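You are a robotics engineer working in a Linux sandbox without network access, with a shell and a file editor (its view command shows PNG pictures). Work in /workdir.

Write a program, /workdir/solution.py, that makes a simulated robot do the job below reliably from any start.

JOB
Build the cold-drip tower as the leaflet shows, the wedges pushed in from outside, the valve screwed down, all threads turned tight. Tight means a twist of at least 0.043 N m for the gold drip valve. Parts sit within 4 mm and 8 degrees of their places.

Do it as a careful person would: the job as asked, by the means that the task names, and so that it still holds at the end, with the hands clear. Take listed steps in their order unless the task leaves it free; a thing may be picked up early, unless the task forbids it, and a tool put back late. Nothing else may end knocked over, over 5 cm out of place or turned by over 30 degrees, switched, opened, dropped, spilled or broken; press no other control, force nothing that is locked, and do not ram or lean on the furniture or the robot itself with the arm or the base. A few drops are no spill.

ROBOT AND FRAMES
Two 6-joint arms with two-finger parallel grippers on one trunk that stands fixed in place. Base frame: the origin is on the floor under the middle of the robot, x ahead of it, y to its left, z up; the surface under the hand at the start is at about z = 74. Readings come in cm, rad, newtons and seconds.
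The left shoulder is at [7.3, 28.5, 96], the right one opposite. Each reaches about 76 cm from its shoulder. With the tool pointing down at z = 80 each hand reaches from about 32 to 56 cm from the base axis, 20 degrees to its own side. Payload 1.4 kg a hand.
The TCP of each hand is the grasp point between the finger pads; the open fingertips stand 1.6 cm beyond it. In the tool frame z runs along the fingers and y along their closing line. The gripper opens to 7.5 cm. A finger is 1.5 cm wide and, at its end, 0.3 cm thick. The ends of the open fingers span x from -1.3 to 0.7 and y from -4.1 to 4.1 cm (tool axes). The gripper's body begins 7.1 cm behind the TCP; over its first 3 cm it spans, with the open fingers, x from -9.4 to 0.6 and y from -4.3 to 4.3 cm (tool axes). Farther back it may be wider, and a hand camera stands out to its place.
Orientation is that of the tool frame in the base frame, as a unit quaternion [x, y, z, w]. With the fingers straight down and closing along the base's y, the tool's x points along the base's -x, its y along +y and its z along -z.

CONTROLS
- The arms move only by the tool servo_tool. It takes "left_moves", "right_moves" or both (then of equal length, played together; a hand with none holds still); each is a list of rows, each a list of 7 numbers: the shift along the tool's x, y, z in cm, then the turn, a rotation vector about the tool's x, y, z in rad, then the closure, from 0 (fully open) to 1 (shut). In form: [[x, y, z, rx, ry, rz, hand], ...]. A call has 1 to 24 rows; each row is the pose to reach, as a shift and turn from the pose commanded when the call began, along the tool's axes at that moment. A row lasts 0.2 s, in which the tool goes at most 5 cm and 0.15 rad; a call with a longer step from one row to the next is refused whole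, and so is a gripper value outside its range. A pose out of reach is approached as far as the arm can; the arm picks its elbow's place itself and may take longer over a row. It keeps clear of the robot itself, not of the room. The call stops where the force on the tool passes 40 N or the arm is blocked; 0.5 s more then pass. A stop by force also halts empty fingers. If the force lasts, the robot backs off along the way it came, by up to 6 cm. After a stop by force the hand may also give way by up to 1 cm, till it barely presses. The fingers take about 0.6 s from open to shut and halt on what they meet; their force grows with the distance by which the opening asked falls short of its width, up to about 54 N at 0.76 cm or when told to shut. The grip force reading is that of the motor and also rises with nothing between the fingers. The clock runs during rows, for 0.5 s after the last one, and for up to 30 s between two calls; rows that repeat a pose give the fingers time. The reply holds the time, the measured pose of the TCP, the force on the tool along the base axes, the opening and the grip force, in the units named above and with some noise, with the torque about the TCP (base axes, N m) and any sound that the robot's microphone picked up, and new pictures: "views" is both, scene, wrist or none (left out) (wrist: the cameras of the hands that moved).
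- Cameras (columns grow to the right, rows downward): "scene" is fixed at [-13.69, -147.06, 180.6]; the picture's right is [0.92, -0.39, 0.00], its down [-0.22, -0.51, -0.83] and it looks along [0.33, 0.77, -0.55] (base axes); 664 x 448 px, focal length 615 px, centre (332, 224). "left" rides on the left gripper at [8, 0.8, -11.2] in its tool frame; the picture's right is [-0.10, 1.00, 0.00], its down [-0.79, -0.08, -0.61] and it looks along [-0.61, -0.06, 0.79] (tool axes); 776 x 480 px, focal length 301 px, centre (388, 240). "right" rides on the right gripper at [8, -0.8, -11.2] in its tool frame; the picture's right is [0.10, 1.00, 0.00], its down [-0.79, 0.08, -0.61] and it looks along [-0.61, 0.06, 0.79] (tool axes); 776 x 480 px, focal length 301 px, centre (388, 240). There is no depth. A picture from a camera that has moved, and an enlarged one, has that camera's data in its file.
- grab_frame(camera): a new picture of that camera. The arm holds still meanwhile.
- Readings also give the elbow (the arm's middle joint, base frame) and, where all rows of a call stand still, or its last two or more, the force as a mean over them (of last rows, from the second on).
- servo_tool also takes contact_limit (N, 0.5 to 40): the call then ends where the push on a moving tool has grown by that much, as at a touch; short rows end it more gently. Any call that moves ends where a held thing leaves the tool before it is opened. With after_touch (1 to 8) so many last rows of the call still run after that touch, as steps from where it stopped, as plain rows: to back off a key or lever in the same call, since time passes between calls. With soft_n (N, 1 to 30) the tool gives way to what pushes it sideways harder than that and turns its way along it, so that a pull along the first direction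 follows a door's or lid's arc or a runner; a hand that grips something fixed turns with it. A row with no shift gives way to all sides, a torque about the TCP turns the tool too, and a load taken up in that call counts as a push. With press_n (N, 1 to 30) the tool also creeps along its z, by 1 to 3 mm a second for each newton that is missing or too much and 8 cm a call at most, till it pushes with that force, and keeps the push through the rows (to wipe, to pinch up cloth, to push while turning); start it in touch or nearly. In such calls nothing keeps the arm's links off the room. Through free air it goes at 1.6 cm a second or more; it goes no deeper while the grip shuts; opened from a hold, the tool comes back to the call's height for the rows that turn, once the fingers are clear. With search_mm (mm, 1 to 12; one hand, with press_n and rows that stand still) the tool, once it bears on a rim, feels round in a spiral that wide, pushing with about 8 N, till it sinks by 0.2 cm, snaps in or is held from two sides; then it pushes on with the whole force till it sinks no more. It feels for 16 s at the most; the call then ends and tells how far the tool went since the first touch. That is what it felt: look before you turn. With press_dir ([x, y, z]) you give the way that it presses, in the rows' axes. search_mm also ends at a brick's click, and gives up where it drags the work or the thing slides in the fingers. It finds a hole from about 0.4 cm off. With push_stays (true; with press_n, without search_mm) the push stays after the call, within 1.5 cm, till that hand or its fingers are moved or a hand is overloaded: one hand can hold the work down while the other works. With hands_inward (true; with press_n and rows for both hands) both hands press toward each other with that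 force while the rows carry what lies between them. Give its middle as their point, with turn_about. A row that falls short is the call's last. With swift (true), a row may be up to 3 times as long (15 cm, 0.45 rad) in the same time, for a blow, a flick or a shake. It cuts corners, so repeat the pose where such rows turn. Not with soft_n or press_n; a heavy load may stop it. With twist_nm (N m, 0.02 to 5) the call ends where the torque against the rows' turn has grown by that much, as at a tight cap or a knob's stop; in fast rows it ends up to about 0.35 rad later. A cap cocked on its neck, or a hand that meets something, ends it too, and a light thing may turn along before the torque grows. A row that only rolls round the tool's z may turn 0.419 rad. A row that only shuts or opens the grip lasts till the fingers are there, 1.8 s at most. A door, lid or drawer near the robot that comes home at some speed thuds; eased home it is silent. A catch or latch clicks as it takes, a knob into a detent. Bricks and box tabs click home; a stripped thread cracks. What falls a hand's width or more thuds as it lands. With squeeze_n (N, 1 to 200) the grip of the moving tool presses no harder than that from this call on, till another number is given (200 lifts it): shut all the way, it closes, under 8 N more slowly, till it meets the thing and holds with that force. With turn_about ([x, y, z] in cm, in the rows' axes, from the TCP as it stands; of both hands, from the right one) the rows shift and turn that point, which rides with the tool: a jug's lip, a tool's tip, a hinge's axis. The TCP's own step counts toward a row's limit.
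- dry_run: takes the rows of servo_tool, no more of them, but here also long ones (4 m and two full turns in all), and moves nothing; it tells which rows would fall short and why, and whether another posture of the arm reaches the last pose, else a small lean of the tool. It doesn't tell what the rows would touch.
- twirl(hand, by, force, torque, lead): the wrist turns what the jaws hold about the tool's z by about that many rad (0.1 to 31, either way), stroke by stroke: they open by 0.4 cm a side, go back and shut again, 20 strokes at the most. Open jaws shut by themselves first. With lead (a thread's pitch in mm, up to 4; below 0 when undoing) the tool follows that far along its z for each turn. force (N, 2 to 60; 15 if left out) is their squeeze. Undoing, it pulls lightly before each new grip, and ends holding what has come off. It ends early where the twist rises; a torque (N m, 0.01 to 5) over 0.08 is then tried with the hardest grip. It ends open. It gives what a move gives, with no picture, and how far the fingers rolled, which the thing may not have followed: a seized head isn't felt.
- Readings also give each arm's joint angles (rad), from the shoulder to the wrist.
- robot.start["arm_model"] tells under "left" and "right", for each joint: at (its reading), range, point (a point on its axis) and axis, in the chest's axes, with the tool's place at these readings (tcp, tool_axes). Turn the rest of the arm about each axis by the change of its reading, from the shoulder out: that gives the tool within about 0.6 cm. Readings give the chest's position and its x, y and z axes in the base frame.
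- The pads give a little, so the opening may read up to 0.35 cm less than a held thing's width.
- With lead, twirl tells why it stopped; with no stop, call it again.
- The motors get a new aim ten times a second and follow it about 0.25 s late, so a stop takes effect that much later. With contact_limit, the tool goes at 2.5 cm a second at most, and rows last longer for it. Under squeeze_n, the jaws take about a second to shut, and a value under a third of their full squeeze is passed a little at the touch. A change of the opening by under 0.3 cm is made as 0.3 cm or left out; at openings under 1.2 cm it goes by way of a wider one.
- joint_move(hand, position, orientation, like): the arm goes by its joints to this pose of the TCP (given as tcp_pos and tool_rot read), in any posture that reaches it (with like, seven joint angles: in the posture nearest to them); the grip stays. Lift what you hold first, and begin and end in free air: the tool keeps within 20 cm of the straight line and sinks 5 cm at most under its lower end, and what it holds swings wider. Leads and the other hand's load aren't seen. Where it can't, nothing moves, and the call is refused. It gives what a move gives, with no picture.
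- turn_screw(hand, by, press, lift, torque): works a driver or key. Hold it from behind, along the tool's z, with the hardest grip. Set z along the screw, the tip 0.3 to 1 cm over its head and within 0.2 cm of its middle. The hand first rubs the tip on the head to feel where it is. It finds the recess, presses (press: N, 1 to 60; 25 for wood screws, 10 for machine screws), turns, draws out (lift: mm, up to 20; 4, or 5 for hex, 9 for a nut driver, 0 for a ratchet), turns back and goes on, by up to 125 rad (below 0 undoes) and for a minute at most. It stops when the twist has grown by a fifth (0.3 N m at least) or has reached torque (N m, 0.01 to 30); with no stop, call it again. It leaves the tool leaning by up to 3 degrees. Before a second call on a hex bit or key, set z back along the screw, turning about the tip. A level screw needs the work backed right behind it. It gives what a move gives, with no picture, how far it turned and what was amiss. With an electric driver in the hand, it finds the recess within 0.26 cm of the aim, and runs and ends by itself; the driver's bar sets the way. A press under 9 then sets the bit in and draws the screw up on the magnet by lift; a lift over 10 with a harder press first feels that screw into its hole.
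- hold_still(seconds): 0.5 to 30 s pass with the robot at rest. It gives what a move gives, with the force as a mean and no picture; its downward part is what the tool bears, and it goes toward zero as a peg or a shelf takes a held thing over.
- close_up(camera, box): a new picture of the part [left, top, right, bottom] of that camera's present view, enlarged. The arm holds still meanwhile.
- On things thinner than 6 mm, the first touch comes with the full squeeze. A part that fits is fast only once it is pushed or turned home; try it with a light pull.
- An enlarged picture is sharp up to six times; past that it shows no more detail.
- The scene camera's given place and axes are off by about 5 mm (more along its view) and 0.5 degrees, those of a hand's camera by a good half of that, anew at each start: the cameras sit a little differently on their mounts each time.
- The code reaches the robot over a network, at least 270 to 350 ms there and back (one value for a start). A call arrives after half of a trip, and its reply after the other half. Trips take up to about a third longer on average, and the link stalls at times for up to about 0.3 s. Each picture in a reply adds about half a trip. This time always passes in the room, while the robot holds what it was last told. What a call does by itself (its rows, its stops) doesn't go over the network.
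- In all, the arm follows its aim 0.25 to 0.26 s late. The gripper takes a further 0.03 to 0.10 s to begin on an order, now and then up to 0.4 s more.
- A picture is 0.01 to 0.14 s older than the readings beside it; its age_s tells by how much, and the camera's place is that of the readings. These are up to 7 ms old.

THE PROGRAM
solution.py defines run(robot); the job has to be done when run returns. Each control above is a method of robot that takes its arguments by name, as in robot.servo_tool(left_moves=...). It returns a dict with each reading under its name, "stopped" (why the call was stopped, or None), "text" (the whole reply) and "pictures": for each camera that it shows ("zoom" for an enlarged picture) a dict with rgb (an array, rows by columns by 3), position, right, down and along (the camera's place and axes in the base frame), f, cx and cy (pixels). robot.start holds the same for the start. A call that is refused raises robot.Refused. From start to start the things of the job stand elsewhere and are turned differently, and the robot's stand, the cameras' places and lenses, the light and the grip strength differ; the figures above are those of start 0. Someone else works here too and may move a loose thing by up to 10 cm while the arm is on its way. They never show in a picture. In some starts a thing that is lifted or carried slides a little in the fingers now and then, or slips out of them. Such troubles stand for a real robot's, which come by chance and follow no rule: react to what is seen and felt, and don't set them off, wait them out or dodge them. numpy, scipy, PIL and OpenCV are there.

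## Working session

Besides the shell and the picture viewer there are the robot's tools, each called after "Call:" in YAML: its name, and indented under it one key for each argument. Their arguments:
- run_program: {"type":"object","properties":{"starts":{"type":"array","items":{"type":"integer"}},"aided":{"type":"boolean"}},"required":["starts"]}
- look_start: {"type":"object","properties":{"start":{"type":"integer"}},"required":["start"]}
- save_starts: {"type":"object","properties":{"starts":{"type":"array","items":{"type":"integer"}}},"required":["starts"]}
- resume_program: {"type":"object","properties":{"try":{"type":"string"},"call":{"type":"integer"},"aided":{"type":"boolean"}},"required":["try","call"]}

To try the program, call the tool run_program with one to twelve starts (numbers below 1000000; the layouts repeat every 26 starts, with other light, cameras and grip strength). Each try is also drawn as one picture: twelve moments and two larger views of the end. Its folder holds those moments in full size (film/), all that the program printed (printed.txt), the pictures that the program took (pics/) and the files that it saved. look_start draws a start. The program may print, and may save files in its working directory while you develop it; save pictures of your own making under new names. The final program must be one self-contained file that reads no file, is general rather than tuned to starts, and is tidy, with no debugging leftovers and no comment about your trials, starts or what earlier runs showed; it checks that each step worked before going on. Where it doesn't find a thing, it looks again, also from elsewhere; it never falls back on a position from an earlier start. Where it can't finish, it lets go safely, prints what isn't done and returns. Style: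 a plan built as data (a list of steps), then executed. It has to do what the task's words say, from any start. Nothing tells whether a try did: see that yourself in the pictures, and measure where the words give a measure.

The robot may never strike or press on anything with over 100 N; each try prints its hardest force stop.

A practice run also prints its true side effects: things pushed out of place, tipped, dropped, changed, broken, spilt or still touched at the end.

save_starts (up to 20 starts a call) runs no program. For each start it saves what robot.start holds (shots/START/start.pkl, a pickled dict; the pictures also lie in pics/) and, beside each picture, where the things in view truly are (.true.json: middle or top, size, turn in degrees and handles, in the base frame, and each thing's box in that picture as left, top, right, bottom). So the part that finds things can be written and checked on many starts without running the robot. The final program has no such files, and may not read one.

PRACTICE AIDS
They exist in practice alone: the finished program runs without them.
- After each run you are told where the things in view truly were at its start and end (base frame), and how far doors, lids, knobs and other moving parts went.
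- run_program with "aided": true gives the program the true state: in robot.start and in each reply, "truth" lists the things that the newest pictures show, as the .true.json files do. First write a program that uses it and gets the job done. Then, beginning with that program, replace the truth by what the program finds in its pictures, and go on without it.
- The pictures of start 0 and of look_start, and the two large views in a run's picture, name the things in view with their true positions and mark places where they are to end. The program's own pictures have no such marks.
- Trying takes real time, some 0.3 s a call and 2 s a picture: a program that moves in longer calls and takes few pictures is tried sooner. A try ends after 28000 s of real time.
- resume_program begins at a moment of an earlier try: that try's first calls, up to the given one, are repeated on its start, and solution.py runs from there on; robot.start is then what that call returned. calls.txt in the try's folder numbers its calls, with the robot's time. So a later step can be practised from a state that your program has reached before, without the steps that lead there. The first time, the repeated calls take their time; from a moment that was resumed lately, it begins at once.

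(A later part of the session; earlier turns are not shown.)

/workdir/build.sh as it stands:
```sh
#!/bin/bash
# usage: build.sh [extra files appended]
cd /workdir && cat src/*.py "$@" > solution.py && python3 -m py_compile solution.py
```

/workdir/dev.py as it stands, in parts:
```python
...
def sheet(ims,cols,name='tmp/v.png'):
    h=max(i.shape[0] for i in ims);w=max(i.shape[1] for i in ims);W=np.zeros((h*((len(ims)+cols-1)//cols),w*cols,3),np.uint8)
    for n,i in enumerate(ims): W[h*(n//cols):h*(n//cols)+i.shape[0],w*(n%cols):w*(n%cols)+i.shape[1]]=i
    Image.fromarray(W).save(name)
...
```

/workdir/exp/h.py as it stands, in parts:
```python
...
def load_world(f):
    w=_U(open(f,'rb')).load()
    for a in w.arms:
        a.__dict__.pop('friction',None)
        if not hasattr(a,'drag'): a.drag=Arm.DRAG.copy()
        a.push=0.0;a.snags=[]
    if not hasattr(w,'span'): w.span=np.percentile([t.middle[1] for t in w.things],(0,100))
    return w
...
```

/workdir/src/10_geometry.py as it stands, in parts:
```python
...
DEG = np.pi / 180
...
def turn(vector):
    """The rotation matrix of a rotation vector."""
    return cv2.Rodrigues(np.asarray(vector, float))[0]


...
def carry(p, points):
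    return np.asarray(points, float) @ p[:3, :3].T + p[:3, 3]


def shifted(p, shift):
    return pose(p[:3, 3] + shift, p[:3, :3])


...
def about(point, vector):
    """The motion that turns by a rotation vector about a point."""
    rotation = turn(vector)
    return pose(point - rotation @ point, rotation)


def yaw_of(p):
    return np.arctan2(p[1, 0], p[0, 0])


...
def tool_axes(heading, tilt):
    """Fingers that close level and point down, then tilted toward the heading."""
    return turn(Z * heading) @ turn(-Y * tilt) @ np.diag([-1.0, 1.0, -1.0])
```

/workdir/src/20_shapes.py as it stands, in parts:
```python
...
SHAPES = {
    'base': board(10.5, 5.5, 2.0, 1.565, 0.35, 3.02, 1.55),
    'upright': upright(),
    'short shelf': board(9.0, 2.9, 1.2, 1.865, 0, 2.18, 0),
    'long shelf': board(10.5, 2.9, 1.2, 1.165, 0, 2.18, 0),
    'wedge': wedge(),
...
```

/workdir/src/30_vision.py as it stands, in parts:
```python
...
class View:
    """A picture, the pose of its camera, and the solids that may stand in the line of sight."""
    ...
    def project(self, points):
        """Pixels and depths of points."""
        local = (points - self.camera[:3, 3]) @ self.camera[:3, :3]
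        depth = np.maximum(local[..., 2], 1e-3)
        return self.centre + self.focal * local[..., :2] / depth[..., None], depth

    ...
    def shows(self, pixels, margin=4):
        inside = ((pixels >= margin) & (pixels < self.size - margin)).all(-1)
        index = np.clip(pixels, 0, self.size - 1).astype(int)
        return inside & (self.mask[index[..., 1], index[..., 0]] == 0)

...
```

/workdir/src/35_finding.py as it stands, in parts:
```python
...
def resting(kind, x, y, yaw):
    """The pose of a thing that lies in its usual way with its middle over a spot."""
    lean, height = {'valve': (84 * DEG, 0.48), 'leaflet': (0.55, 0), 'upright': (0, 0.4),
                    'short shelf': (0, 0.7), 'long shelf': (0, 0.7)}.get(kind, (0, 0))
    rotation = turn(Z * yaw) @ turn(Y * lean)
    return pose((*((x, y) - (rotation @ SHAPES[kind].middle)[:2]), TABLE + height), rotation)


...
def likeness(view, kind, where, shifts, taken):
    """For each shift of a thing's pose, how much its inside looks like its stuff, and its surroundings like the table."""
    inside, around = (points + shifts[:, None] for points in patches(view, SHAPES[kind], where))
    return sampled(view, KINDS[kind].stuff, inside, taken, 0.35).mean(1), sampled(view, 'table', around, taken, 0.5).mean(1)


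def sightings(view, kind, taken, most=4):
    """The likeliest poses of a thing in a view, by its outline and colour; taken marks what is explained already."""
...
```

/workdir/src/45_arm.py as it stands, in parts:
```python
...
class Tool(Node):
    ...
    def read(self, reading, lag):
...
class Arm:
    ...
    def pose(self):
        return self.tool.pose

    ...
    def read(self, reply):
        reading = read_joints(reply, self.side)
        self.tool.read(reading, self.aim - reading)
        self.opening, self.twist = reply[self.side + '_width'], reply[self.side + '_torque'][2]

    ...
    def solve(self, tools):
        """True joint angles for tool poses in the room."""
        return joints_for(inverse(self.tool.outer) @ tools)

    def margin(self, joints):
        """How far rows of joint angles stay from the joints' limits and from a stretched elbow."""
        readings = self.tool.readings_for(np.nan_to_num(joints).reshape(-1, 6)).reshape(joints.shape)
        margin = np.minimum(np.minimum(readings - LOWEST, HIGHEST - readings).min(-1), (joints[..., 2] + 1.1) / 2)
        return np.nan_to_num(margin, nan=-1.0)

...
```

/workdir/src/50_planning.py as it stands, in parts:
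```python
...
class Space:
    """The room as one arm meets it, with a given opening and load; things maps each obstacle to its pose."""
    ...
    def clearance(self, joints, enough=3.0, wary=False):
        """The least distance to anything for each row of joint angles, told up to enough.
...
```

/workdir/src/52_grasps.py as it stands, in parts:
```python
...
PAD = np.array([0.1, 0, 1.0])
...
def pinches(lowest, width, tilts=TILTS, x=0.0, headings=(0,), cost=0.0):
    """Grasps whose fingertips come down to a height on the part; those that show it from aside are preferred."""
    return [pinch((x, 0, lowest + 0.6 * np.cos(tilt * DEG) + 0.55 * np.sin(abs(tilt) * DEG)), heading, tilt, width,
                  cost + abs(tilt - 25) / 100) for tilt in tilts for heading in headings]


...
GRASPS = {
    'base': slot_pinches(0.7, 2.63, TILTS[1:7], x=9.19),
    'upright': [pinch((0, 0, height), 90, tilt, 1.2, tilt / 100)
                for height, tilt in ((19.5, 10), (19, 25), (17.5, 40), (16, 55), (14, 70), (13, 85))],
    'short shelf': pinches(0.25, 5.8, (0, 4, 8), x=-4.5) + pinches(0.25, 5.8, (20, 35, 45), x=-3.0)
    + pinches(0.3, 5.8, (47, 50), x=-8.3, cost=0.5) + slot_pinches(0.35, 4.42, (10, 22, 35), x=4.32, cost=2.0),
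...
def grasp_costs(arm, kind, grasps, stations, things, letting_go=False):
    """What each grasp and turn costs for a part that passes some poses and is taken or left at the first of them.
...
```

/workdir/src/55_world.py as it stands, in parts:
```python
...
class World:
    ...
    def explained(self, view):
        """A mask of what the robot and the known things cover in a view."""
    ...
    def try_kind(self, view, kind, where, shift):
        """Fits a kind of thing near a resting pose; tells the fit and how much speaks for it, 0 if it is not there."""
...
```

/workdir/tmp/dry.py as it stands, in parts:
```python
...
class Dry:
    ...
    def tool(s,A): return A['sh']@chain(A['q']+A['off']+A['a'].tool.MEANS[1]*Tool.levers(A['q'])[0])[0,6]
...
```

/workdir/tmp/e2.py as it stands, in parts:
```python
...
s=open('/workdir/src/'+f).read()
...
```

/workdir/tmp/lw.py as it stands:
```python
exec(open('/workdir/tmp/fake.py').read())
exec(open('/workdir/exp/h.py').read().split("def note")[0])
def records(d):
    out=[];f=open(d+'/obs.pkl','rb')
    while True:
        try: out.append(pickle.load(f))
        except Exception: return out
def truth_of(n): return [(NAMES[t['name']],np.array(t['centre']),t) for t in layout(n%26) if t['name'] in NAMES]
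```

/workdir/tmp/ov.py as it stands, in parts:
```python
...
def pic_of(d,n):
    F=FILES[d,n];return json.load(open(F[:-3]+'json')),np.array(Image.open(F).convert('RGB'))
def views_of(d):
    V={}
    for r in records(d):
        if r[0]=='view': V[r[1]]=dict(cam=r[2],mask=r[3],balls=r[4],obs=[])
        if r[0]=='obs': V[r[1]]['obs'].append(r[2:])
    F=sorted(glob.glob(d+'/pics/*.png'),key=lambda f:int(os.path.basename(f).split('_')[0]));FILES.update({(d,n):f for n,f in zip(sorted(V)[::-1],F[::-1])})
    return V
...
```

```bash
cd /workdir && grep -n "def tool_axes" -A6 src/10_geometry.py; grep -n "^def \|^class \|^[A-Z_, ]* = " src/10_geometry.py src/15_kinematics.py src/40_belief.py | cut -c1-150; sed -n '/^class Shape/,$p' src/20_shapes.py | cut -c1-190; cat exp/h.py | head -70
```

```text
110:def tool_axes(heading, tilt):
111-    """Fingers that close level and point down, then tilted toward the heading."""
112-    return turn(Z * heading) @ turn(-Y * tilt) @ np.diag([-1.0, 1.0, -1.0])
src/10_geometry.py:19:TABLE = 74.0
src/10_geometry.py:20:X, Y, Z = np.eye(3)
src/10_geometry.py:21:DEG = np.pi / 180
src/10_geometry.py:26:def unit(v):
src/10_geometry.py:30:def skew(v):
src/10_geometry.py:34:def cross(a, b):
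src/10_geometry.py:38:def turn(vector):
src/10_geometry.py:43:def turn_of(matrix):
src/10_geometry.py:52:def pose(position=(0, 0, 0), rotation=None):
src/10_geometry.py:60:def flat_pose(x, y, yaw=0.0, z=TABLE):
src/10_geometry.py:64:def inverse(p):
src/10_geometry.py:68:def carry(p, points):
src/10_geometry.py:72:def shifted(p, shift):
src/10_geometry.py:76:def nudged(p, step):
src/10_geometry.py:81:def difference(goal, start):
src/10_geometry.py:86:def about(point, vector):
src/10_geometry.py:92:def yaw_of(p):
src/10_geometry.py:96:def lean_of(p):
src/10_geometry.py:100:def wrap(angle, period=2 * np.pi):
src/10_geometry.py:104:def swing(a, b):
src/10_geometry.py:110:def tool_axes(heading, tilt):
src/15_kinematics.py:5:AXES = (2, 1, 1, 1, 0, 2)
src/15_kinematics.py:6:LINKS = np.array([(0, 0, 0), (2.01, 0, 0), (0, 0, 26.4), (24.49, 0, 6.0), (0, 0, -7.38), (0, 0, 0)])
src/15_kinematics.py:7:FLANGE = pose((-4.405, 0, -16.645), np.diag([-1.0, 1.0, -1.0]))
src/15_kinematics.py:8:LOWEST = np.array([-2.5, -1.536, -1.536, -3.107, -1.536, -2.059])
src/15_kinematics.py:9:HIGHEST = np.array([2.5, 2.059, 1.483, -0.035, 1.536, 2.059])
src/15_kinematics.py:12:def chain(joints):
src/15_kinematics.py:27:def joints_for(tools):
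src/15_kinematics.py:45:def jacobian(frames, point):
src/15_kinematics.py:51:def read_joints(reply, side):
src/40_belief.py:5:class Trouble(Exception):
src/40_belief.py:9:class Blocked(Trouble):
src/40_belief.py:13:class Awkward(Trouble):
src/40_belief.py:17:def doubt(shift, angle, rise=None, yaw=None, pivot=(0, 0, 0)):
src/40_belief.py:25:class Belief:
src/40_belief.py:55:class Node:
class Shape:
    """A solid of boxes and one profile turned about z, with the edges that a camera can see on it."""
    SPACING = 0.08

    def __init__(self, boxes=(), profile=(), lines=(), rings=(), clear=False):
        self.boxes = np.array(boxes, float).reshape(-1, 3, 2)
        self.profile = np.array(profile, float).reshape(-1, 2)
        self.clear, self.rings = clear, rings
        self.round = not len(self.boxes)
        points, tangents = [], []
        for a, b in np.array(lines, float).reshape(-1, 2, 3):
            count = max(2, int(np.linalg.norm(b - a) / self.SPACING) - 1)
            points.append(a + np.outer(np.arange(1, count + 1) / (count + 1), b - a))
            tangents.append(np.tile(unit(b - a), (count, 1)))
        for radius, height in rings:
            a = np.linspace(0, 2 * np.pi, int(2 * np.pi * radius / self.SPACING), endpoint=False)
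            points.append(np.column_stack([radius * np.cos(a), radius * np.sin(a), 0 * a + height]))
            tangents.append(np.column_stack([-np.sin(a), np.cos(a), 0 * a]))
        self.points, self.tangents = np.vstack(points), np.vstack(tangents)
        self.labels = np.concatenate([np.full(len(p), i) for i, p in enumerate(points)])
        self.walls = np.hstack([self.profile, np.roll(self.profile, -1, axis=0)])
        self.walls = self.walls[self.walls[:, 0] + self.walls[:, 2] > 0]
        low, high = self.points.min(0), self.points.max(0)
        if self.round:
            high = np.array([*[self.profile[:, 0].max()] * 2, self.profile[:, 1].max()])
            low = np.array([-high[0], -high[0], self.profile[:, 1].min()])
        self.low, self.high = low, high
        self.middle, self.radius = (low + high) / 2, np.linalg.norm(high - low) / 2
        self.corners = np.array(list(itertools.product(*zip(low, high))))
        self.drums = np.array([(max(r0, r1), z0, z1) for r0, z0, r1, z1 in self.walls if z1 > z0 and self.round]).reshape(-1, 3)
        self.hull, self.pieces = self.points[::9], [np.array(list(itertools.product(*part))) for part in self.boxes]
        if self.round:
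            a = np.arange(12) * np.pi / 6
            self.pieces = [np.vstack([np.column_stack([r * np.cos(a), r * np.sin(a), 0 * a + z]) for r, z in wall.reshape(2, 2)])
                           for wall in self.walls if wall[3] > wall[1]]
            self.hull = np.vstack(self.pieces)

    def distance(self, points):
        """How far points (in the shape's frame) lie outside the solid, with turned parts taken as filled."""
        if self.round:
            radius, low, high = self.drums.T
            beyond = np.stack([np.hypot(points[:, :1], points[:, 1:2]) - radius,
                               np.abs(points[:, 2:] - (low + high) / 2) - (high - low) / 2], -1)
        else:
            beyond = np.abs(points[:, None] - self.boxes.mean(2)) - (self.boxes[..., 1] - self.boxes[..., 0]) / 2
        return (np.sqrt((np.maximum(beyond, 0) ** 2).sum(2)) + np.minimum(beyond.max(2), 0)).min(1)

    def outline(self, eye):
        """Points and tangents of the lines along which the outer turned walls end, seen from the eye."""
        points, tangents = [np.zeros((0, 3))], [np.zeros((0, 3))]
        reach, bearing, before = np.hypot(eye[0], eye[1]) + 1e-9, np.arctan2(eye[1], eye[0]), None
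        for r0, z0, r1, z1 in self.walls[:self.walls[:, 3].argmax() + 2] if self.round else ():
            cosine = (r0 + (r1 - r0) * (eye[2] - z0) / (max(z1 - z0, 1e-6))) / reach
            angle = np.arccos(np.clip(cosine, -1, 1))
            count = int(np.hypot(r1 - r0, z1 - z0) / self.SPACING) - 1
            for side in (-1, 1):
                if count >= 3 and abs(cosine) < 0.95:
                    a = bearing + side * angle
                    start, end = (np.array([r * np.cos(a), r * np.sin(a), z]) for r, z in ((r0, z0), (r1, z1)))
                    points.append(start + np.outer(np.arange(1, count + 1) / (count + 1), end - start))
                    tangents.append(np.tile(unit(end - start), (count, 1)))
                if before is not None and (r0, z0) not in self.rings and r0 > 0:
                    a = bearing + side * np.arange(before, angle, self.SPACING / r0)
                    points.append(np.column_stack([r0 * np.cos(a), r0 * np.sin(a), 0 * a + z0]))
                    tangents.append(np.column_stack([-np.sin(a), np.cos(a), 0 * a]))
            before = angle
        return np.vstack(points), np.vstack(tangents)

    def hides(self, points, eye):
        """Which of the points (in the shape's frame) the solid hides from the eye."""
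        hidden = np.zeros(len(points), bool)
        if self.clear:
            return hidden
        ray = unit(eye - points) + 1e-9
        length = np.linalg.norm(eye - points, axis=1)[:, None]
        if len(self.boxes):
            ends = (self.boxes[None] - points[:, None, :, None]) / ray[:, None, :, None]
            near = np.minimum(ends[..., 0], ends[..., 1]).max(2)
            far = np.maximum(ends[..., 0], ends[..., 1]).min(2)
            hidden |= (np.minimum(far, length) - np.maximum(near, 0) > 0.06).any(1)
        if len(self.walls):
            r0, z0, r1, z1 = self.walls.T
            (px, py, pz), (dx, dy, dz) = points.T[:, :, None], ray.T[:, :, None]
            level = z0 == z1
            t = (z0[level] - pz) / dz
            radius = np.hypot(px + t * dx, py + t * dy)
            hidden |= ((t > 0.06) & (t < length) & ((radius - r0[level]) * (radius - r1[level]) < 0)).any(1)
            r0, z0, r1, z1 = self.walls[~level].T
            slope = (r1 - r0) / (z1 - z0)
            radius = r0 + slope * (pz - z0)
            a = dx ** 2 + dy ** 2 - (slope * dz) ** 2 + 1e-12
            b = px * dx + py * dy - radius * slope * dz
            root = b ** 2 - a * (px ** 2 + py ** 2 - radius ** 2)
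            for sign in (-1, 1):
                t = (sign * np.sqrt(np.abs(root)) - b) / a
                z = pz + t * dz
                hidden |= ((root > 1e-3) & (t > 0.06) & (t < length) & ((z - z0) * (z - z1) < 0)).any(1)
        return hidden


def loop(points):
    return list(zip(points, points[1:] + points[:1]))


def frame_lines(x0, x1, y, z):
    return loop([(x0, -y, z), (x1, -y, z), (x1, y, z), (x0, y, z)])


def post_lines(x0, x1, y, z0, z1):
    return [((x, side, z0), (x, side, z1)) for x in (x0, x1) for side in (-y, y)]


def box_lines(x0, x1, y, z0, z1):
    return frame_lines(x0, x1, y, z0) + frame_lines(x0, x1, y, z1) + post_lines(x0, x1, y, z0, z1)


def box(x0, x1, y, z0, z1):
    return (x0, x1), (-y, y), (z0, z1)


SLOT_AT = 7.2
SLOT_HALF = 0.67


def board(x, y, height, slot, slot_floor, hole, hole_floor):
    """A board with two slots and a round hole; floors at zero let them go right through."""
    inner, outer = SLOT_AT - SLOT_HALF, SLOT_AT + SLOT_HALF
    boxes = [((-x, x), (max(slot, hole), y), (0, height)), ((-x, x), (-y, -max(slot, hole)), (0, height))]
    lines = box_lines(-x, x, y, 0, height)
    for side in (-1, 1):
        boxes += [box(*sorted((side * hole, side * inner)), y, 0, height), box(*sorted((side * outer, side * x)), y, 0, height)]
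        boxes += [((side * SLOT_AT - 1, side * SLOT_AT + 1), sorted((s * slot, s * y)), (0, height)) for s in (-1, 1)]
        lines += frame_lines(side * inner, side * outer, slot, height) + frame_lines(side * inner, side * outer, slot, slot_floor)
    if hole_floor:
        boxes += [box(-x, x, y, 0, slot_floor), box(-hole, hole, y, 0, hole_floor)]
    wall = min(hole * 1.42, y)
    profile = [(hole, hole_floor), (wall, hole_floor), (wall, height), (hole, height)]
    return Shape(boxes, profile, lines, [(hole, height), (hole, hole_floor)])


def upright():
    t, chamfer = 0.6, 0.2
    stages = [(1.5, 0.0, 1.6), (2.5, 1.6, LOWER_SHOULDER), (1.8, LOWER_SHOULDER, UPPER_SHOULDER), (1.1, UPPER_SHOULDER, 23.8)]
    lines = post_lines(-t, t, 1.5, chamfer, 1.6) + frame_lines(-t + chamfer, t - chamfer, 1.5 - chamfer, 0)
    lines += post_lines(-t, t, 2.5, 1.6, LOWER_SHOULDER) + frame_lines(-t, t, 2.5, 1.6)
    lines += post_lines(-t, t, 1.8, LOWER_SHOULDER, UPPER_SHOULDER - chamfer) + post_lines(-t, t, 1.1, UPPER_SHOULDER, 23.8 - chamfer)
    lines += frame_lines(-t + chamfer, t - chamfer, 1.1 - chamfer, 23.8)
    for side in (-1, 1):
        lines += [((-t, side * 2.5, LOWER_SHOULDER), (t, side * 2.5, LOWER_SHOULDER))]
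        lines += [((x, side * 1.8, LOWER_SHOULDER), (x, side * 2.5, LOWER_SHOULDER)) for x in (-t, t)]
        lines += [((chamfer - t, side * (1.8 - chamfer), UPPER_SHOULDER), (t - chamfer, side * (1.8 - chamfer), UPPER_SHOULDER))]
        lines += loop([(side * t, y, z) for y, z in ((-0.44, 21.88), (0.44, 21.88), (0.44, 22.76), (-0.44, 22.76))])
    boxes = [box(-t, t, y, z0, z1 - chamfer * (z1 > 20)) for y, z0, z1 in stages]
    boxes[0] = box(-t, t, 1.5, chamfer, 1.6)
    return Shape(boxes + [box(chamfer - t, t - chamfer, 1.1 - chamfer, 0, 23.8)], lines=lines)


def wedge():
    head, pin, half, high, tip = 2.0, 2.4, 0.34, 0.7, 0.14
    plan = [(0, -half), (pin - 0.64, -half), (pin, -tip), (pin, tip), (pin - 0.64, half), (0, half)]
    lines = box_lines(0.04 - head, -0.02, 0.76, 0.04, 1.77) + [((pin, y, 0), (pin, y, high)) for y in (-tip, tip)]
    for z in (0, high):
        lines += loop([(x, y, z) for x, y in plan])[:-1]
    return Shape([box(0.04 - head, -0.02, 0.76, 0.04, 1.77), box(0, pin - 0.64, half, 0, high), box(0, pin, tip, 0, high)], lines=lines)


def shelf_rest():
    rails = [((-8.0, 8.0), (y - 0.6, y + 0.6), (0, 1.2)) for y in (-4.5, 4.5)]
    lines = [np.add(line, (0, y, 0)) for y in (-4.5, 4.5) for line in box_lines(-8.0, 8.0, 0.6, 0, 1.2)]
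    return Shape(rails + [box(-1.2, 1.2, 3.9, 0, 0.4)], lines=lines + [((x, -3.9, 0.4), (x, 3.9, 0.4)) for x in (-1.2, 1.2)])


def turned(profile, marked, clear=False):
    """A turned part; marked lists the corners of its profile that show as rings."""
    return Shape(profile=profile, rings=[profile[i] for i in marked], clear=clear)


def glass(height):
    return [(0, 0), (1.8, 0), (2.09, 2.6), (2.63, 2.6), (2.8, 2.8), (2.8, height), (2.55, height), (2.55, 2.95), (1.72, 2.95),
            (1.68, 0.4), (0, 0.4)]


LOWER_SHOULDER, UPPER_SHOULDER = 11.2, 20.7
SHAPES = {
    'base': board(10.5, 5.5, 2.0, 1.565, 0.35, 3.02, 1.55),
    'upright': upright(),
    'short shelf': board(9.0, 2.9, 1.2, 1.865, 0, 2.18, 0),
    'long shelf': board(10.5, 2.9, 1.2, 1.165, 0, 2.18, 0),
    'wedge': wedge(),
    'dish': turned([(0, 0), (2.8, 0), (2.9, 0.1), (2.9, 1.48), (2.74, 1.48), (2.66, 0.4), (0, 0.4)], (3, 4, 5)),
    'carafe': turned([(0, 0), (2.26, 0), (2.5, 0.29), (2.5, 4.06), (2.27, 4.54), (1.98, 5.14), (1.7, 5.44), (1.7, 6.2), (1.44, 6.2),
                      (1.44, 5.44), (2.3, 4.0), (2.3, 0.4), (0, 0.4)], (7, 8), clear=True),
    'collar': turned([(1.0, 0), (1.3, 0), (1.35, 0.8), (2.4, 0.86), (2.4, 1.9), (2.3, 1.9), (0.98, 1.1)], (4, 6)),
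    'brewing glass': turned(glass(5.3), (1, 3, 5, 6, 8, 9), clear=True),
    'basket': turned([(0, 0), (1.6, 0), (1.6, 2.8), (2.2, 2.8), (2.45, 3.1), (2.45, 3.84), (2.8, 3.84), (2.8, 4.7), (2.76, 4.7),
                      (2.76, 4.05), (2.3, 4.05), (2.38, 3.3), (1.51, 2.91), (1.51, 0.3), (0, 0.3)], (7, 10, 11, 12, 13)),
    'spreader': turned([(0, 0), (2.45, 0), (2.45, 0.3), (0.6, 0.3), (0.6, 0.8), (0.78, 0.9), (0.78, 1.8), (0.55, 2.0), (0, 2.0)], (2,)),
    'blue glass': turned(glass(7.5), (1, 3, 5, 6), clear=True),
    'lid': turned([(0.48, 0), (2.45, 0), (2.47, 0.72), (2.8, 0.72), (2.8, 1.63), (2.68, 1.75), (0.54, 1.75), (0.48, 1.65)], (4, 6)),
    'valve': turned([(0, 0), (0.15, 0), (0.3, 0.74), (0.3, 7.0), (0.87, 7.0), (0.87, 7.6), (1.3, 7.6), (1.3, 8.72), (0.9, 8.9), (0, 8.9)],
                    (4, 6, 7)),
    'rack': Shape([box(-7.5, 7.5, 4.0, 0, 1.95)], lines=box_lines(-7.5, 7.5, 4.0, 0, 1.95)),
    'rest': shelf_rest(),
    'leaflet': Shape([box(0, 0.3, 21.0, 0, 29.7)], lines=loop([(0, -21.0, 0), (0, 21.0, 0), (0, 21.0, 29.7), (0, -21.0, 29.7)])),
    'stand': Shape([box(-2.8, 2.8, 2.8, 0, 0.9), box(-1.29, 1.29, 1.29, 0.9, 8.15)], rings=[(0.4, 8.15)],
                   lines=box_lines(-2.8, 2.8, 2.8, 0, 0.9) + box_lines(-1.29, 1.29, 1.29, 0.9, 8.15)),
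}


# ---- development harness
import pickle,os,time,glob,io,traceback
class _P(pickle.Pickler):
    def persistent_id(s,o):
        if isinstance(o,type) and globals().get(o.__name__) is o: return ('c',o.__name__)
        if isinstance(o,Shape):
            for k,v in SHAPES.items():
                if v is o: return ('s',k)
        if o is _S.get('robot'): return ('r','')
class _U(pickle.Unpickler):
    def persistent_load(s,p): return globals()[p[1]] if p[0]=='c' else SHAPES[p[1]] if p[0]=='s' else _S.get('robot')
_S={'robot':object(),'n':0,'t':0.0,'truth':{}}
def load_world(f):
    w=_U(open(f,'rb')).load()
    for a in w.arms:
        a.__dict__.pop('friction',None)
        if not hasattr(a,'drag'): a.drag=Arm.DRAG.copy()
        a.push=0.0;a.snags=[]
    if not hasattr(w,'span'): w.span=np.percentile([t.middle[1] for t in w.things],(0,100))
    return w
def note(*a):
    if 'log' in _S: print('%4d %6.1f'%(_S['n'],_S['t']),*[np.round(x,2) if isinstance(x,(np.ndarray,float)) else x for x in a],file=_S['log'],flush=True)
def snapshot(world,tag):
    world.call('hold_still',seconds=0.5);_P(open('w_%04d_%s_%.1f.pkl'%(_S['n'],tag.replace(' ','-'),_S['t']),'wb')).dump(world);note('SNAP',tag,'cpu %.0f'%time.process_time())
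def _wrap(owner,name):
    def deco(f):
        old=globals()[name] if owner is None else getattr(owner,name);new=lambda *a,**k:f(old,*a,**k)
        if owner is None: globals()[name]=new
        else: setattr(owner,name,new)
    return deco
@_wrap(World,'call')
def _(old,w,control,**k):
    _S['n']+=1;r=old(w,control,**k);_S['t']=r.get('time',_S['t']);_S['reply']=r if 'left_force' in r else _S.get('reply')
    if 'obs' in _S and 'left_force' in r: pickle.dump(('call',_S['n'],control,{x:y for x,y in k.items() if 'moves' not in x},{x:y for x,y in r.items() if x not in('pictures','text','truth')},[a.aim for a in w.arms],[a.pose for a in w.arms]),_S['obs'])
    if r.get('stopped') or r.get('sound'): note('!!',control,r.get('stopped'),r.get('sound'))
    if r.get('truth') and r.get('pictures'): _S['T']=r['truth']['things'] if isinstance(r['truth'],dict) and 'things' in r['truth'] else r['truth']
    if 'obs' in _S and r.get('truth') and r.get('pictures'): pickle.dump(('truth',_S['n'],r['truth']),_S['obs'])
    return r
@_wrap(World,'view')
def _(old,w,camera,picture):
    v=old(w,camera,picture);v.n=_S['n']
    if 'obs' in _S: pickle.dump(('view',v.n,camera.name,cv2.imencode('.png',v.mask)[1],v.balls.astype(np.float32)),_S['obs'])
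    return v
@_wrap(World,'fit')
def _(old,w,view,shape,where,cov,ignored=None):
    r=old(w,view,shape,where,cov,ignored);_S['fit']=r[0];_S['cov']=cov;return r
@_wrap(World,'observe')
def _(old,w,view,thing,*a,**k):
    b=thing.pose;cam=view.source.pose;sol=[(t.kind,t.pose.astype(np.float32)) for t in w.things if t is not thing];r=old(w,view,thing,*a,**k);f=_S['fit']
    if 'obs' in _S: pickle.dump(('obs',view.n,thing.kind,r,cam,b,tuple(f),_S['cov'],sol),_S['obs']);_S['obs'].flush()
    return r
@_wrap(Trouble,'__init__')
def _(old,e,*a):
    old(e,*a);note('TROUBLE',*a)
@_wrap(None,'carry_out')
def _(old,w,step):
    note('STEP',step.name);r=old(w,step)
    w.dev_done=getattr(w,'dev_done',[])+[step.name]*bool(r);snapshot(w,step.name);return r
def run(robot,_run=run,_World=World):
    global PLAN
    _S.update(robot=robot,log=open('log.txt','w'),obs=open('obs.pkl','wb'),t=robot.start['time']);np.set_printoptions(suppress=True,linewidth=200)
    if 'ONLY' in globals(): PLAN=[s for i,s in enumerate(PLAN) if i in ONLY]
    if robot.start['time']>0:
        F=glob.glob(os.getcwd()+'/../*_start%s/w_*.pkl'%os.getcwd().split('_start')[1].split('_')[0]);F=[f for f in F if abs(float(f[:-4].split('_')[-1])-robot.start['time'])<0.3 and ('FROM' not in globals() or FROM in f)]
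        f=sorted(F)[-1];w=load_world(f);_S['n']=int(os.path.basename(f)[2:6]);note('RESUME',f)
        for a in w.arms: a.read(robot.start)
        PLAN=[s for s in PLAN if s.name not in w.dev_done]
        World.__new__=lambda cls,*a:w;World.__init__=lambda *a:None
```

```bash
cd /workdir && sed -n '/^class View/,/def edges/p' src/30_vision.py; cat tmp/dry.py | cut -c1-220
```

```text
class View:
    """A picture, the pose of its camera, and the solids that may stand in the line of sight."""

    def __init__(self, picture, camera):
        self.rgb, self.camera = picture['rgb'], camera
        self.focal, self.centre = picture['f'], np.array([picture['cx'], picture['cy']]) - 0.5
        self.size = np.array(self.rgb.shape[1::-1])
        self.mask = np.zeros(self.rgb.shape[:2], np.uint8)
        self.solids, self.balls = [], np.zeros((0, 4))
        self.levels = {}

    def level(self, scale):
        """The picture with evened-out noise, reduced by a power of two."""
        if scale not in self.levels:
            if scale == 1:
                self.levels[1] = cv2.GaussianBlur(16 * np.sqrt(self.rgb + np.float32(8)), (0, 0), 0.7)
            else:
                self.levels[scale] = cv2.pyrDown(self.level(scale // 2))
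        return self.levels[scale]

    @cached_property
    def grain(self):
        """The size of the steps in colour that the noise makes."""
        pixels = (np.mgrid[0.05:0.95:20j, 0.05:0.95:20j].reshape(2, -1).T) * self.size + np.random.default_rng(0).uniform(size=(400, 2))
        return np.median(self.steps(pixels, np.tile((0.8, 0.6), (400, 1)), 0, 1))

    def project(self, points):
        """Pixels and depths of points."""
        local = (points - self.camera[:3, 3]) @ self.camera[:3, :3]
        depth = np.maximum(local[..., 2], 1e-3)
        return self.centre + self.focal * local[..., :2] / depth[..., None], depth

    def on_level(self, pixels, height):
        """Where the rays of these pixels meet a level plane."""
        flat = (np.asarray(pixels, float) - self.centre) / self.focal
        rays = np.concatenate([flat, np.ones_like(flat[..., :1])], -1) @ self.camera[:3, :3].T
        return self.camera[:3, 3] + rays * (height - self.camera[2, 3]) / np.minimum(rays[..., 2:], -1e-3)

    def shows(self, pixels, margin=4):
        inside = ((pixels >= margin) & (pixels < self.size - margin)).all(-1)
        index = np.clip(pixels, 0, self.size - 1).astype(int)
        return inside & (self.mask[index[..., 1], index[..., 0]] == 0)

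    def edges(self, shape, where, gap=4.0, most=320):
"""dry sim: kinematics with friction, synthetic fits, no contacts"""
exec(open('/workdir/tmp/fake.py').read())
exec(open('/workdir/exp/h.py').read())
import copy
class Dry:
    class Refused(Exception):pass
    def __init__(s,w,seed=0):
        s.w=w;s.rng=np.random.default_rng(seed);s.t=0;s.n=0;s.true={t:t.pose for t in w.things};s.low=(9,'')
        s.A={a.side:dict(a=a,aim=a.aim.copy(),q=a.tool.reading.copy(),w=a.opening,off=a.tool.errors[0]+s.rng.normal(size=6)*.004,sh=a.tool.outer,held=None,mount=a.camera.local) for a in w.arms}
    def tool(s,A): return A['sh']@chain(A['q']+A['off']+A['a'].tool.MEANS[1]*Tool.levers(A['q'])[0])[0,6]
    def reply(s):
        r={'stopped':None,'time':s.t}
        for k,A in s.A.items():
            g=1 if k=='right' else -1;raw=A['q']*(g,1,1,1,-g,-g)+np.pi/2*np.array([0,0,1,1,1,0]);r[k+'_joint angles']=np.insert(raw,2,0);r[k+'_width']=A['w'];r[k+'_force']=[0,0,0];r[k+'_torque']=[0,0,0]
        return r
    def joint_move(s,hand,**k): s.A[hand]['aim']=s.A[hand]['q'].copy();s.t+=1;return s.reply()
    def hold_still(s,seconds): s.t+=seconds;return s.reply()
    def servo_tool(s,left_moves=None,right_moves=None,**k):
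        for side,rows in (('left',left_moves),('right',right_moves)):
            if rows is None: continue
            A=s.A[side];T0=chain(A['aim'])[0,6];prev=np.eye(4);band=np.array([6,-.5,6,11.5,12.5,12])*1e-3+Arm.DRAG_PER_LEVER*np.abs(Tool.levers(A['q'])[0]);s.t+=.2*len(rows)+.85;assert len(rows)<=24
            for r in rows:
                M=pose(r[:3],turn(r[3:6]));d=difference(M,prev);prev=M;assert np.linalg.norm(d[:3])<=5 and np.linalg.norm(d[3:])<=.15,d
                A['aim']=joints_for(T0@M);assert np.isfinite(A['aim']).all()
                c=A['aim']-A['a'].friction(A['q']).mean(0);q=np.clip(A['q'],c-band,c+band);A['q']=q+(np.abs(q-A['q'])>1e-4)*s.rng.normal(size=6)*.001*(r is rows[-1] or r is rows[-3])
                if A['held'] and A['held'][0] not in s.w.placed.values(): s.true[A['held'][0]]=s.tool(A)@A['held'][1]
            c=rows[-1][6];T=s.tool(A)
            if A['a'].push and A['held'] and abs(rows[-1][5])>.3: V=A['held'][0];s.true[V]=shifted(s.true[V],-.033*Z*((inverse(s.true[s.w.placed['lid']])@s.true[V])[2,3]>-5.25));A['held']=(V,inverse(T)@s.true[V])
            if c<1: A['w']=7.5*(1-c);A['held']=None
            elif not A['held'] and k.get('squeeze_n')==40:
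                A['w']=3.1
                for n,t in s.w.placed.items():
                    if t.kind=='wedge': s.true[t]=seat_pose(SEATS[n],{a:s.true[b] for a,b in s.w.placed.items()}) if 0 else s.true[t]@pose(X*(Seating(A['a'],t,SEATS[n]).out()))
            elif not A['held']:
                t=min(s.true,key=lambda t:t.shape.distance(carry(inverse(s.true[t])@T,PAD[None]))[0]+9*(t.kind not in GRASPS));A['held']=(t,inverse(T)@s.true[t]);A['w']=min(GRASPS[t.kind],key=lambda g:np.abs(g.tool[2,3]-
        return s.reply()
    def pic(s,camera,box=None):
        s.t+=.45;s.n+=1;cam=s.w.scene if camera=='scene' else s.A[camera]['a'].camera;p=dict(cam.lens);H,W=p['rgb'].shape[:2]
        if camera!='scene':
            A=s.A[camera];C=A['a'].nominal_shoulder@chain(A['q'])[0,6]@A['a'].nominal_mount;p.update(position=C[:3,3],right=C[:3,0],down=C[:3,1],along=C[:3,2])
        if box: z=W/(box[2]-box[0]);p.update(f=p['f']*z,cx=(p['cx']-box[0])*z,cy=(p['cy']-box[1])*z)
        return p
    def grab_frame(s,camera): return {'pictures':{camera:s.pic(camera)}}
    def close_up(s,camera,box): return {'pictures':{'zoom':s.pic(camera,box)}}
def dry_fit(w,view,shape,where,cov,thing=None):
    R=w.robot;view.camera=view.source.pose;view.solids=[(t.shape,t.pose) for t in w.things if t is not thing];prior=np.linalg.inv(cov+1e-8*np.eye(6))
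    A=R.A.get(view.source.name);C=R.tool(A)@A['mount'] if A else view.camera;seen=view.camera@inverse(C)@R.true[thing]
    if shape.round: seen=seen@turns_of(thing.kind)[0]@flat_pose(0,0,yaw_of(inverse(seen)@where),0)
    else: seen=min(seen@turns_of(thing.kind),key=lambda p:np.linalg.norm(difference(p,where)))
    P,T,L=view.edges(shape,where)
    if len(P)<10: f=Fit(where,np.zeros((6,6)),0,0,0)
    else:
        S=view.normals(shape,where,P,T)[2];ppc=view.focal/np.linalg.norm(carry(where,shape.middle)-view.camera[:3,3]);I=size_aside(S.T@S*min(1,25/len(P))/(.2+(.025*ppc)**2))
        f=Fit(nudged(where,np.linalg.solve(I+prior,I@difference(seen,where))),I,.9,L,(len(P)>=20)*L/view.whole_length(shape,where))
    _S['fit']=f;_S['cov']=cov;return f,prior
World.fit=dry_fit;World.search_with=lambda w,c:None
def dry(n,only=None,log=None):
    w=load_world('/workdir/tmp/W/%s.pkl'%n);w.placed={};w.last_seen={}
    if not w.all('rest'): assume_rest(w)
    for a in w.arms: a.hold=None
    R=w.robot=Dry(w);_S.update(log=open('/workdir/tmp/dry%s.txt'%n,'w'),n=0);globals()['snapshot']=lambda w,tag:note('SNAP',tag,'cpu %.0f'%time.process_time());t0=time.time();bad=[]
    for i,st in enumerate(PLAN):
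        if i and (only is None or i in only):
            if not carry_out(w,st): bad.append(st.name);break
    return '%s: robot %.0fs pics %d cpu %.0fs %s'%(n,R.t,R.n,time.time()-t0,bad)
if __name__=='__main__':
    from multiprocessing import Pool
    np.set_printoptions(suppress=True,linewidth=200)
    if len(sys.argv)==2: print(dry(sys.argv[1]))
    else:
        with Pool(2) as p:
            for r in p.imap(dry,sys.argv[1:]): print(r,flush=True)
```

```bash
cd /workdir && ./build.sh >/dev/null; cat > tmp/q3.py <<'E'
exec(open('/workdir/tmp/lw.py').read())
w=load_world('tmp/W/9.pkl')
base=GRASPS['wedge']
more=pinches(0.3,1.6,(-25,-35,-45),x=-1.0)+pinches(1.0,2.0,(-15,0,-25),x=-1.0,headings=(90,-90),cost=3)+pinches(0.7,1.6,(-25,-15,45),x=-1.4,headings=(180,),cost=.6)
def rolled(gs,r): return [g._replace(tool=about(carry(g.tool,PAD),g.tool[:3,0]*r*DEG)@g.tool,cost=g.cost+1) for g in gs]
for x,y in ((17,10),(18.4,10),(20,10),(22,-12),(19.5,-12),(20,-30),(18.4,0)):
    out=[]
    for yaw in range(0,360,45):
        where=resting('wedge',x,y,yaw*DEG);st=[where,shifted(where,3*Z)]
        c=lambda gs:min(grasp_costs(a,'wedge',gs,st,{}).min() for a in w.arms)
        out.append('%.0f/%.0f/%.0f'%(min(c(base),99),min(c(base+more),99),min(c(rolled(base+more,15)+rolled(base+more,-15)),99)))
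    print(x,y,' '.join(out))
# fingertip touches
TIP=np.array([.1,0,1.6])
def touches(p):
    R=np.array([tool_axes(h*DEG,t*DEG)@turn(Z*r*DEG) for h in range(0,360,15) for t in (0,15,30,40,50,55,60) for r in (0,45,90,135,180,-135,-90,-45)])
    K=[(h,t,r) for h in range(0,360,15) for t in (0,15,30,40,50,55,60) for r in (0,45,90,135,180,-135,-90,-45)]
    T=np.array([pose(p-r@TIP,r) for r in R]);res=[]
    for a in w.arms:
        J=a.solve(T);m=a.margin(J);ok=m>-.1
        if ok.any():
            room=Space(a,{},0.0).clearance(J[ok],2.5,wary=True);c=6*np.exp(-np.maximum(room,-1)/.35)+4*np.exp(-m[ok]/.06);i=c.argmin();res.append((round(c[i],1),a.side,K[np.flatnonzero(ok)[i]],room[i].round(2),m[ok][i].round(3),J[ok][i].round(2).tolist()))
    return min(res) if res else None
for p in ((17,10,75.8),(18.4,10,75.8),(20,10,75.8),(18.4,0,75.8),(19.5,-12,75.8),(20,-30,75.8),(74,-28,75.8),(76,-28,75.8),(77,-28,75.8),(78,-28,75.8),(79,-28,75.8),(78,-28,74.3),(80,-28,75.8)):
    print(p,touches(np.array(p)))
E
python3 tmp/q3.py
```

```text
17 10 99/99/99 99/99/99 99/25/40 99/18/13 99/3/5 99/28/18 99/23/38 99/99/99
18.4 10 16/15/28 99/99/92 99/3/5 48/1/2 99/2/2 99/2/2 99/3/5 86/83/53
20 10 16/3/7 16/3/3 99/2/3 3/1/2 16/1/2 15/1/2 99/3/3 28/2/4
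22 -12 11/1/3 4/1/3 5/2/1 3/1/2 2/1/2 1/1/2 5/2/1 3/1/3
19.5 -12 10/3/7 13/7/7 58/2/3 45/1/2 44/1/2 26/1/2 63/2/3 25/8/6
20 -30 99/3/5 17/3/4 99/2/3 99/1/2 25/1/2 13/1/2 99/2/3 12/2/4
18.4 0 18/17/21 99/99/76 82/3/4 53/1/2 99/1/2 99/2/2 89/3/5 99/99/67
(17, 10, 75.8) (np.float64(5.3), 'right', (180, 40, -135), np.float64(0.05), np.float64(0.234), [0.96, 1.15, -0.39, -0.3, 0.57, -1.61])
(18.4, 10, 75.8) (np.float64(0.2), 'left', (210, 55, -45), np.float64(1.26), np.float64(0.534), [-0.58, 0.73, 0.52, -0.65, -0.83, -1.51])
(20, 10, 75.8) (np.float64(0.1), 'left', (210, 40, -90), np.float64(1.5), np.float64(0.788), [-0.61, 0.68, 0.5, -0.82, -0.63, -0.55])
(18.4, 0, 75.8) (np.float64(0.2), 'left', (210, 55, -45), np.float64(1.12), np.float64(0.578), [-0.82, 0.81, 0.28, -0.75, -0.94, -1.18])
(19.5, -12, 75.8) (np.float64(0.1), 'left', (225, 50, -45), np.float64(1.5), np.float64(0.612), [-1.0, 0.85, 0.12, -1.21, -0.86, -0.46])
(20, -30, 75.8) (np.float64(0.1), 'right', (225, 30, 180), np.float64(1.5), np.float64(0.749), [0.37, 0.6, 0.72, -0.82, -0.2, 0.37])
(74, -28, 75.8) (np.float64(0.1), 'right', (15, 55, -90), np.float64(1.5), np.float64(0.383), [0.04, 1.22, -0.33, -1.82, 0.18, 1.69])
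(76, -28, 75.8) (np.float64(0.1), 'right', (15, 55, -90), np.float64(1.5), np.float64(0.296), [0.04, 1.3, -0.51, -1.72, 0.18, 1.7])
(77, -28, 75.8) (np.float64(0.2), 'right', (15, 55, -90), np.float64(1.5), np.float64(0.244), [0.04, 1.35, -0.61, -1.67, 0.18, 1.7])
(78, -28, 75.8) (np.float64(0.3), 'right', (15, 55, -90), np.float64(1.5), np.float64(0.185), [0.04, 1.4, -0.73, -1.61, 0.18, 1.7])
(79, -28, 75.8) (np.float64(0.4), 'right', (15, 60, -90), np.float64(1.19), np.float64(0.181), [0.04, 1.44, -0.74, -1.73, 0.2, 1.68])
(78, -28, 74.3) (np.float64(2.0), 'right', (15, 55, -90), np.float64(0.43), np.float64(0.173), [0.04, 1.44, -0.75, -1.62, 0.18, 1.7])
(80, -28, 75.8) (np.float64(0.9), 'right', (15, 60, -90), np.float64(1.19), np.float64(0.107), [0.04, 1.51, -0.89, -1.65, 0.2, 1.68])
```

```bash
cd /workdir && sed -n '/def cover/,/^$/p' src/30_vision.py; cat > tmp/q4.py <<'E'
exec(open('/workdir/tmp/ov.py').read().split("if __name__")[0])
d='/workdir/runs/032_start9';V=views_of(d);w=load_world(sorted(glob.glob(d+'/w_*'))[0]);last=int(os.path.basename(sorted(glob.glob(d+'/w_*'))[0])[2:6])
spot=np.array([18.4,10.1,74.8]);ims=[];whole=None
class Src:
    def __init__(s,p): s.pose=p
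    def slope(s,p): return np.zeros((6,len(w.belief.covariance)))
for n in sorted(V):
    if n>last: break
    p,im=pic_of(d,n)
    if p['f']<320 and V[n]['obs'] or V[n]['cam']=='scene' and V[n]['obs']: whole=V[n]['obs'][-1][2]
    if whole is None: continue
    v=View({**p,'rgb':im},whole);v.mask=cv2.imdecode(V[n]['mask'],0);v.source=Src(whole);px,dep=v.project(spot[None])
    if V[n]['cam']!='scene' and v.shows(px)[0] and dep[0]>1:
        S=[s for s in sightings(v,'wedge',w.explained(v)) if np.linalg.norm(s[:2,3]-spot[:2])<4]
        r=[]
        for y in range(0,360,30):
            f,m=w.try_kind(v,'wedge',resting('wedge',*spot[:2],y*DEG),0.6);r.append((f.support*f.length,f.support,f.share,m,carry(f.pose,SHAPES['wedge'].middle)[:2].round(1),yaw_of(f.pose)/DEG,np.round(likeness(v,'wedge',f.pose,np.zeros((1,3)),w.explained(v)),2).ravel()))
        print(n,int(p['f']),px.round(),len(S),[np.round(x,2) for x in max(r,key=lambda x:x[0])[1:]])
        h=int(6*p['f']/dep[0]);c=cv2.getRectSubPix(im,(2*h,2*h),tuple(px[0].tolist()));ims.append(cv2.resize(c,(260,260)))
sheet(ims[:6],6)
E
python3 tmp/q4.py
```

```text
    def cover(self, points, mask):
        """Marks the hull of points in a mask."""
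        pixels, depth = self.project(points)
        if depth.min() > 0.5:
            cv2.fillConvexPoly(mask, cv2.convexHull(np.clip(pixels, -2e4, 2e4).astype(np.int32)), 1)

105 300 [[543. 162.]] 4 [np.float64(0.93), np.float64(1.0), np.float64(0.0), array([17.9,  9.6]), np.float64(-68.85), array([0.89, 0.69], dtype=float32)]
107 1495 [[367. 275.]] 3 [np.float64(0.7), np.float64(1.03), np.float64(0.0), array([17.9,  9.6]), np.float64(-68.93), array([0.96, 0.66], dtype=float32)]
108 1568 [[345. 214.]] 3 [np.float64(0.73), np.float64(1.03), np.float64(0.0), array([17.9,  9.7]), np.float64(-68.92), array([0.97, 0.66], dtype=float32)]
114 836 [[133. 450.]] 3 [np.float64(0.79), np.float64(0.89), np.float64(0.0), array([17.9,  9.6]), np.float64(-68.48), array([0.86, 0.67], dtype=float32)]
115 1502 [[369. 270.]] 3 [np.float64(0.7), np.float64(1.03), np.float64(0.0), array([17.9,  9.6]), np.float64(-68.94), array([0.96, 0.66], dtype=float32)]
116 1576 [[345. 211.]] 4 [np.float64(0.74), np.float64(1.03), np.float64(0.0), array([17.9,  9.6]), np.float64(-68.88), array([0.97, 0.66], dtype=float32)]
118 300 [[94. 84.]] 4 [np.float64(0.8), np.float64(1.0), np.float64(0.0), array([17.9,  9.7]), np.float64(-67.62), array([0.87, 0.68], dtype=float32)]
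120 1400 [[440. 283.]] 4 [np.float64(0.56), np.float64(0.98), np.float64(0.0), array([17.9,  9.7]), np.float64(-69.46), array([0.87, 0.63], dtype=float32)]
121 1396 [[364. 334.]] 4 [np.float64(0.57), np.float64(0.98), np.float64(0.0), array([17.9,  9.7]), np.float64(-69.47), array([0.87, 0.63], dtype=float32)]
122 1504 [[362. 327.]] 4 [np.float64(0.61), np.float64(0.98), np.float64(0.0), array([17.9,  9.7]), np.float64(-69.4), array([0.8 , 0.68], dtype=float32)]
123 1400 [[440. 283.]] 4 [np.float64(0.57), np.float64(0.98), np.float64(0.0), array([17.9,  9.7]), np.float64(-69.43), array([0.81, 0.67], dtype=float32)]
124 836 [[262. 236.]] 4 [np.float64(0.71), np.float64(0.94), np.float64(0.0), array([17.9,  9.7]), np.float64(-68.7), array([0.85, 0.67], dtype=float32)]
125 1414 [[444. 282.]] 4 [np.float64(0.58), np.float64(0.98), np.float64(0.0), array([17.9,  9.7]), np.float64(-69.51), array([0.87, 0.63], dtype=float32)]
126 1400 [[366. 335.]] 4 [np.float64(0.6), np.float64(0.98), np.float64(0.0), array([17.9,  9.7]), np.float64(-69.39), array([0.8 , 0.67], dtype=float32)]
127 1414 [[444. 282.]] 4 [np.float64(0.57), np.float64(0.98), np.float64(0.0), array([17.9,  9.7]), np.float64(-69.46), array([0.8 , 0.64], dtype=float32)]
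```

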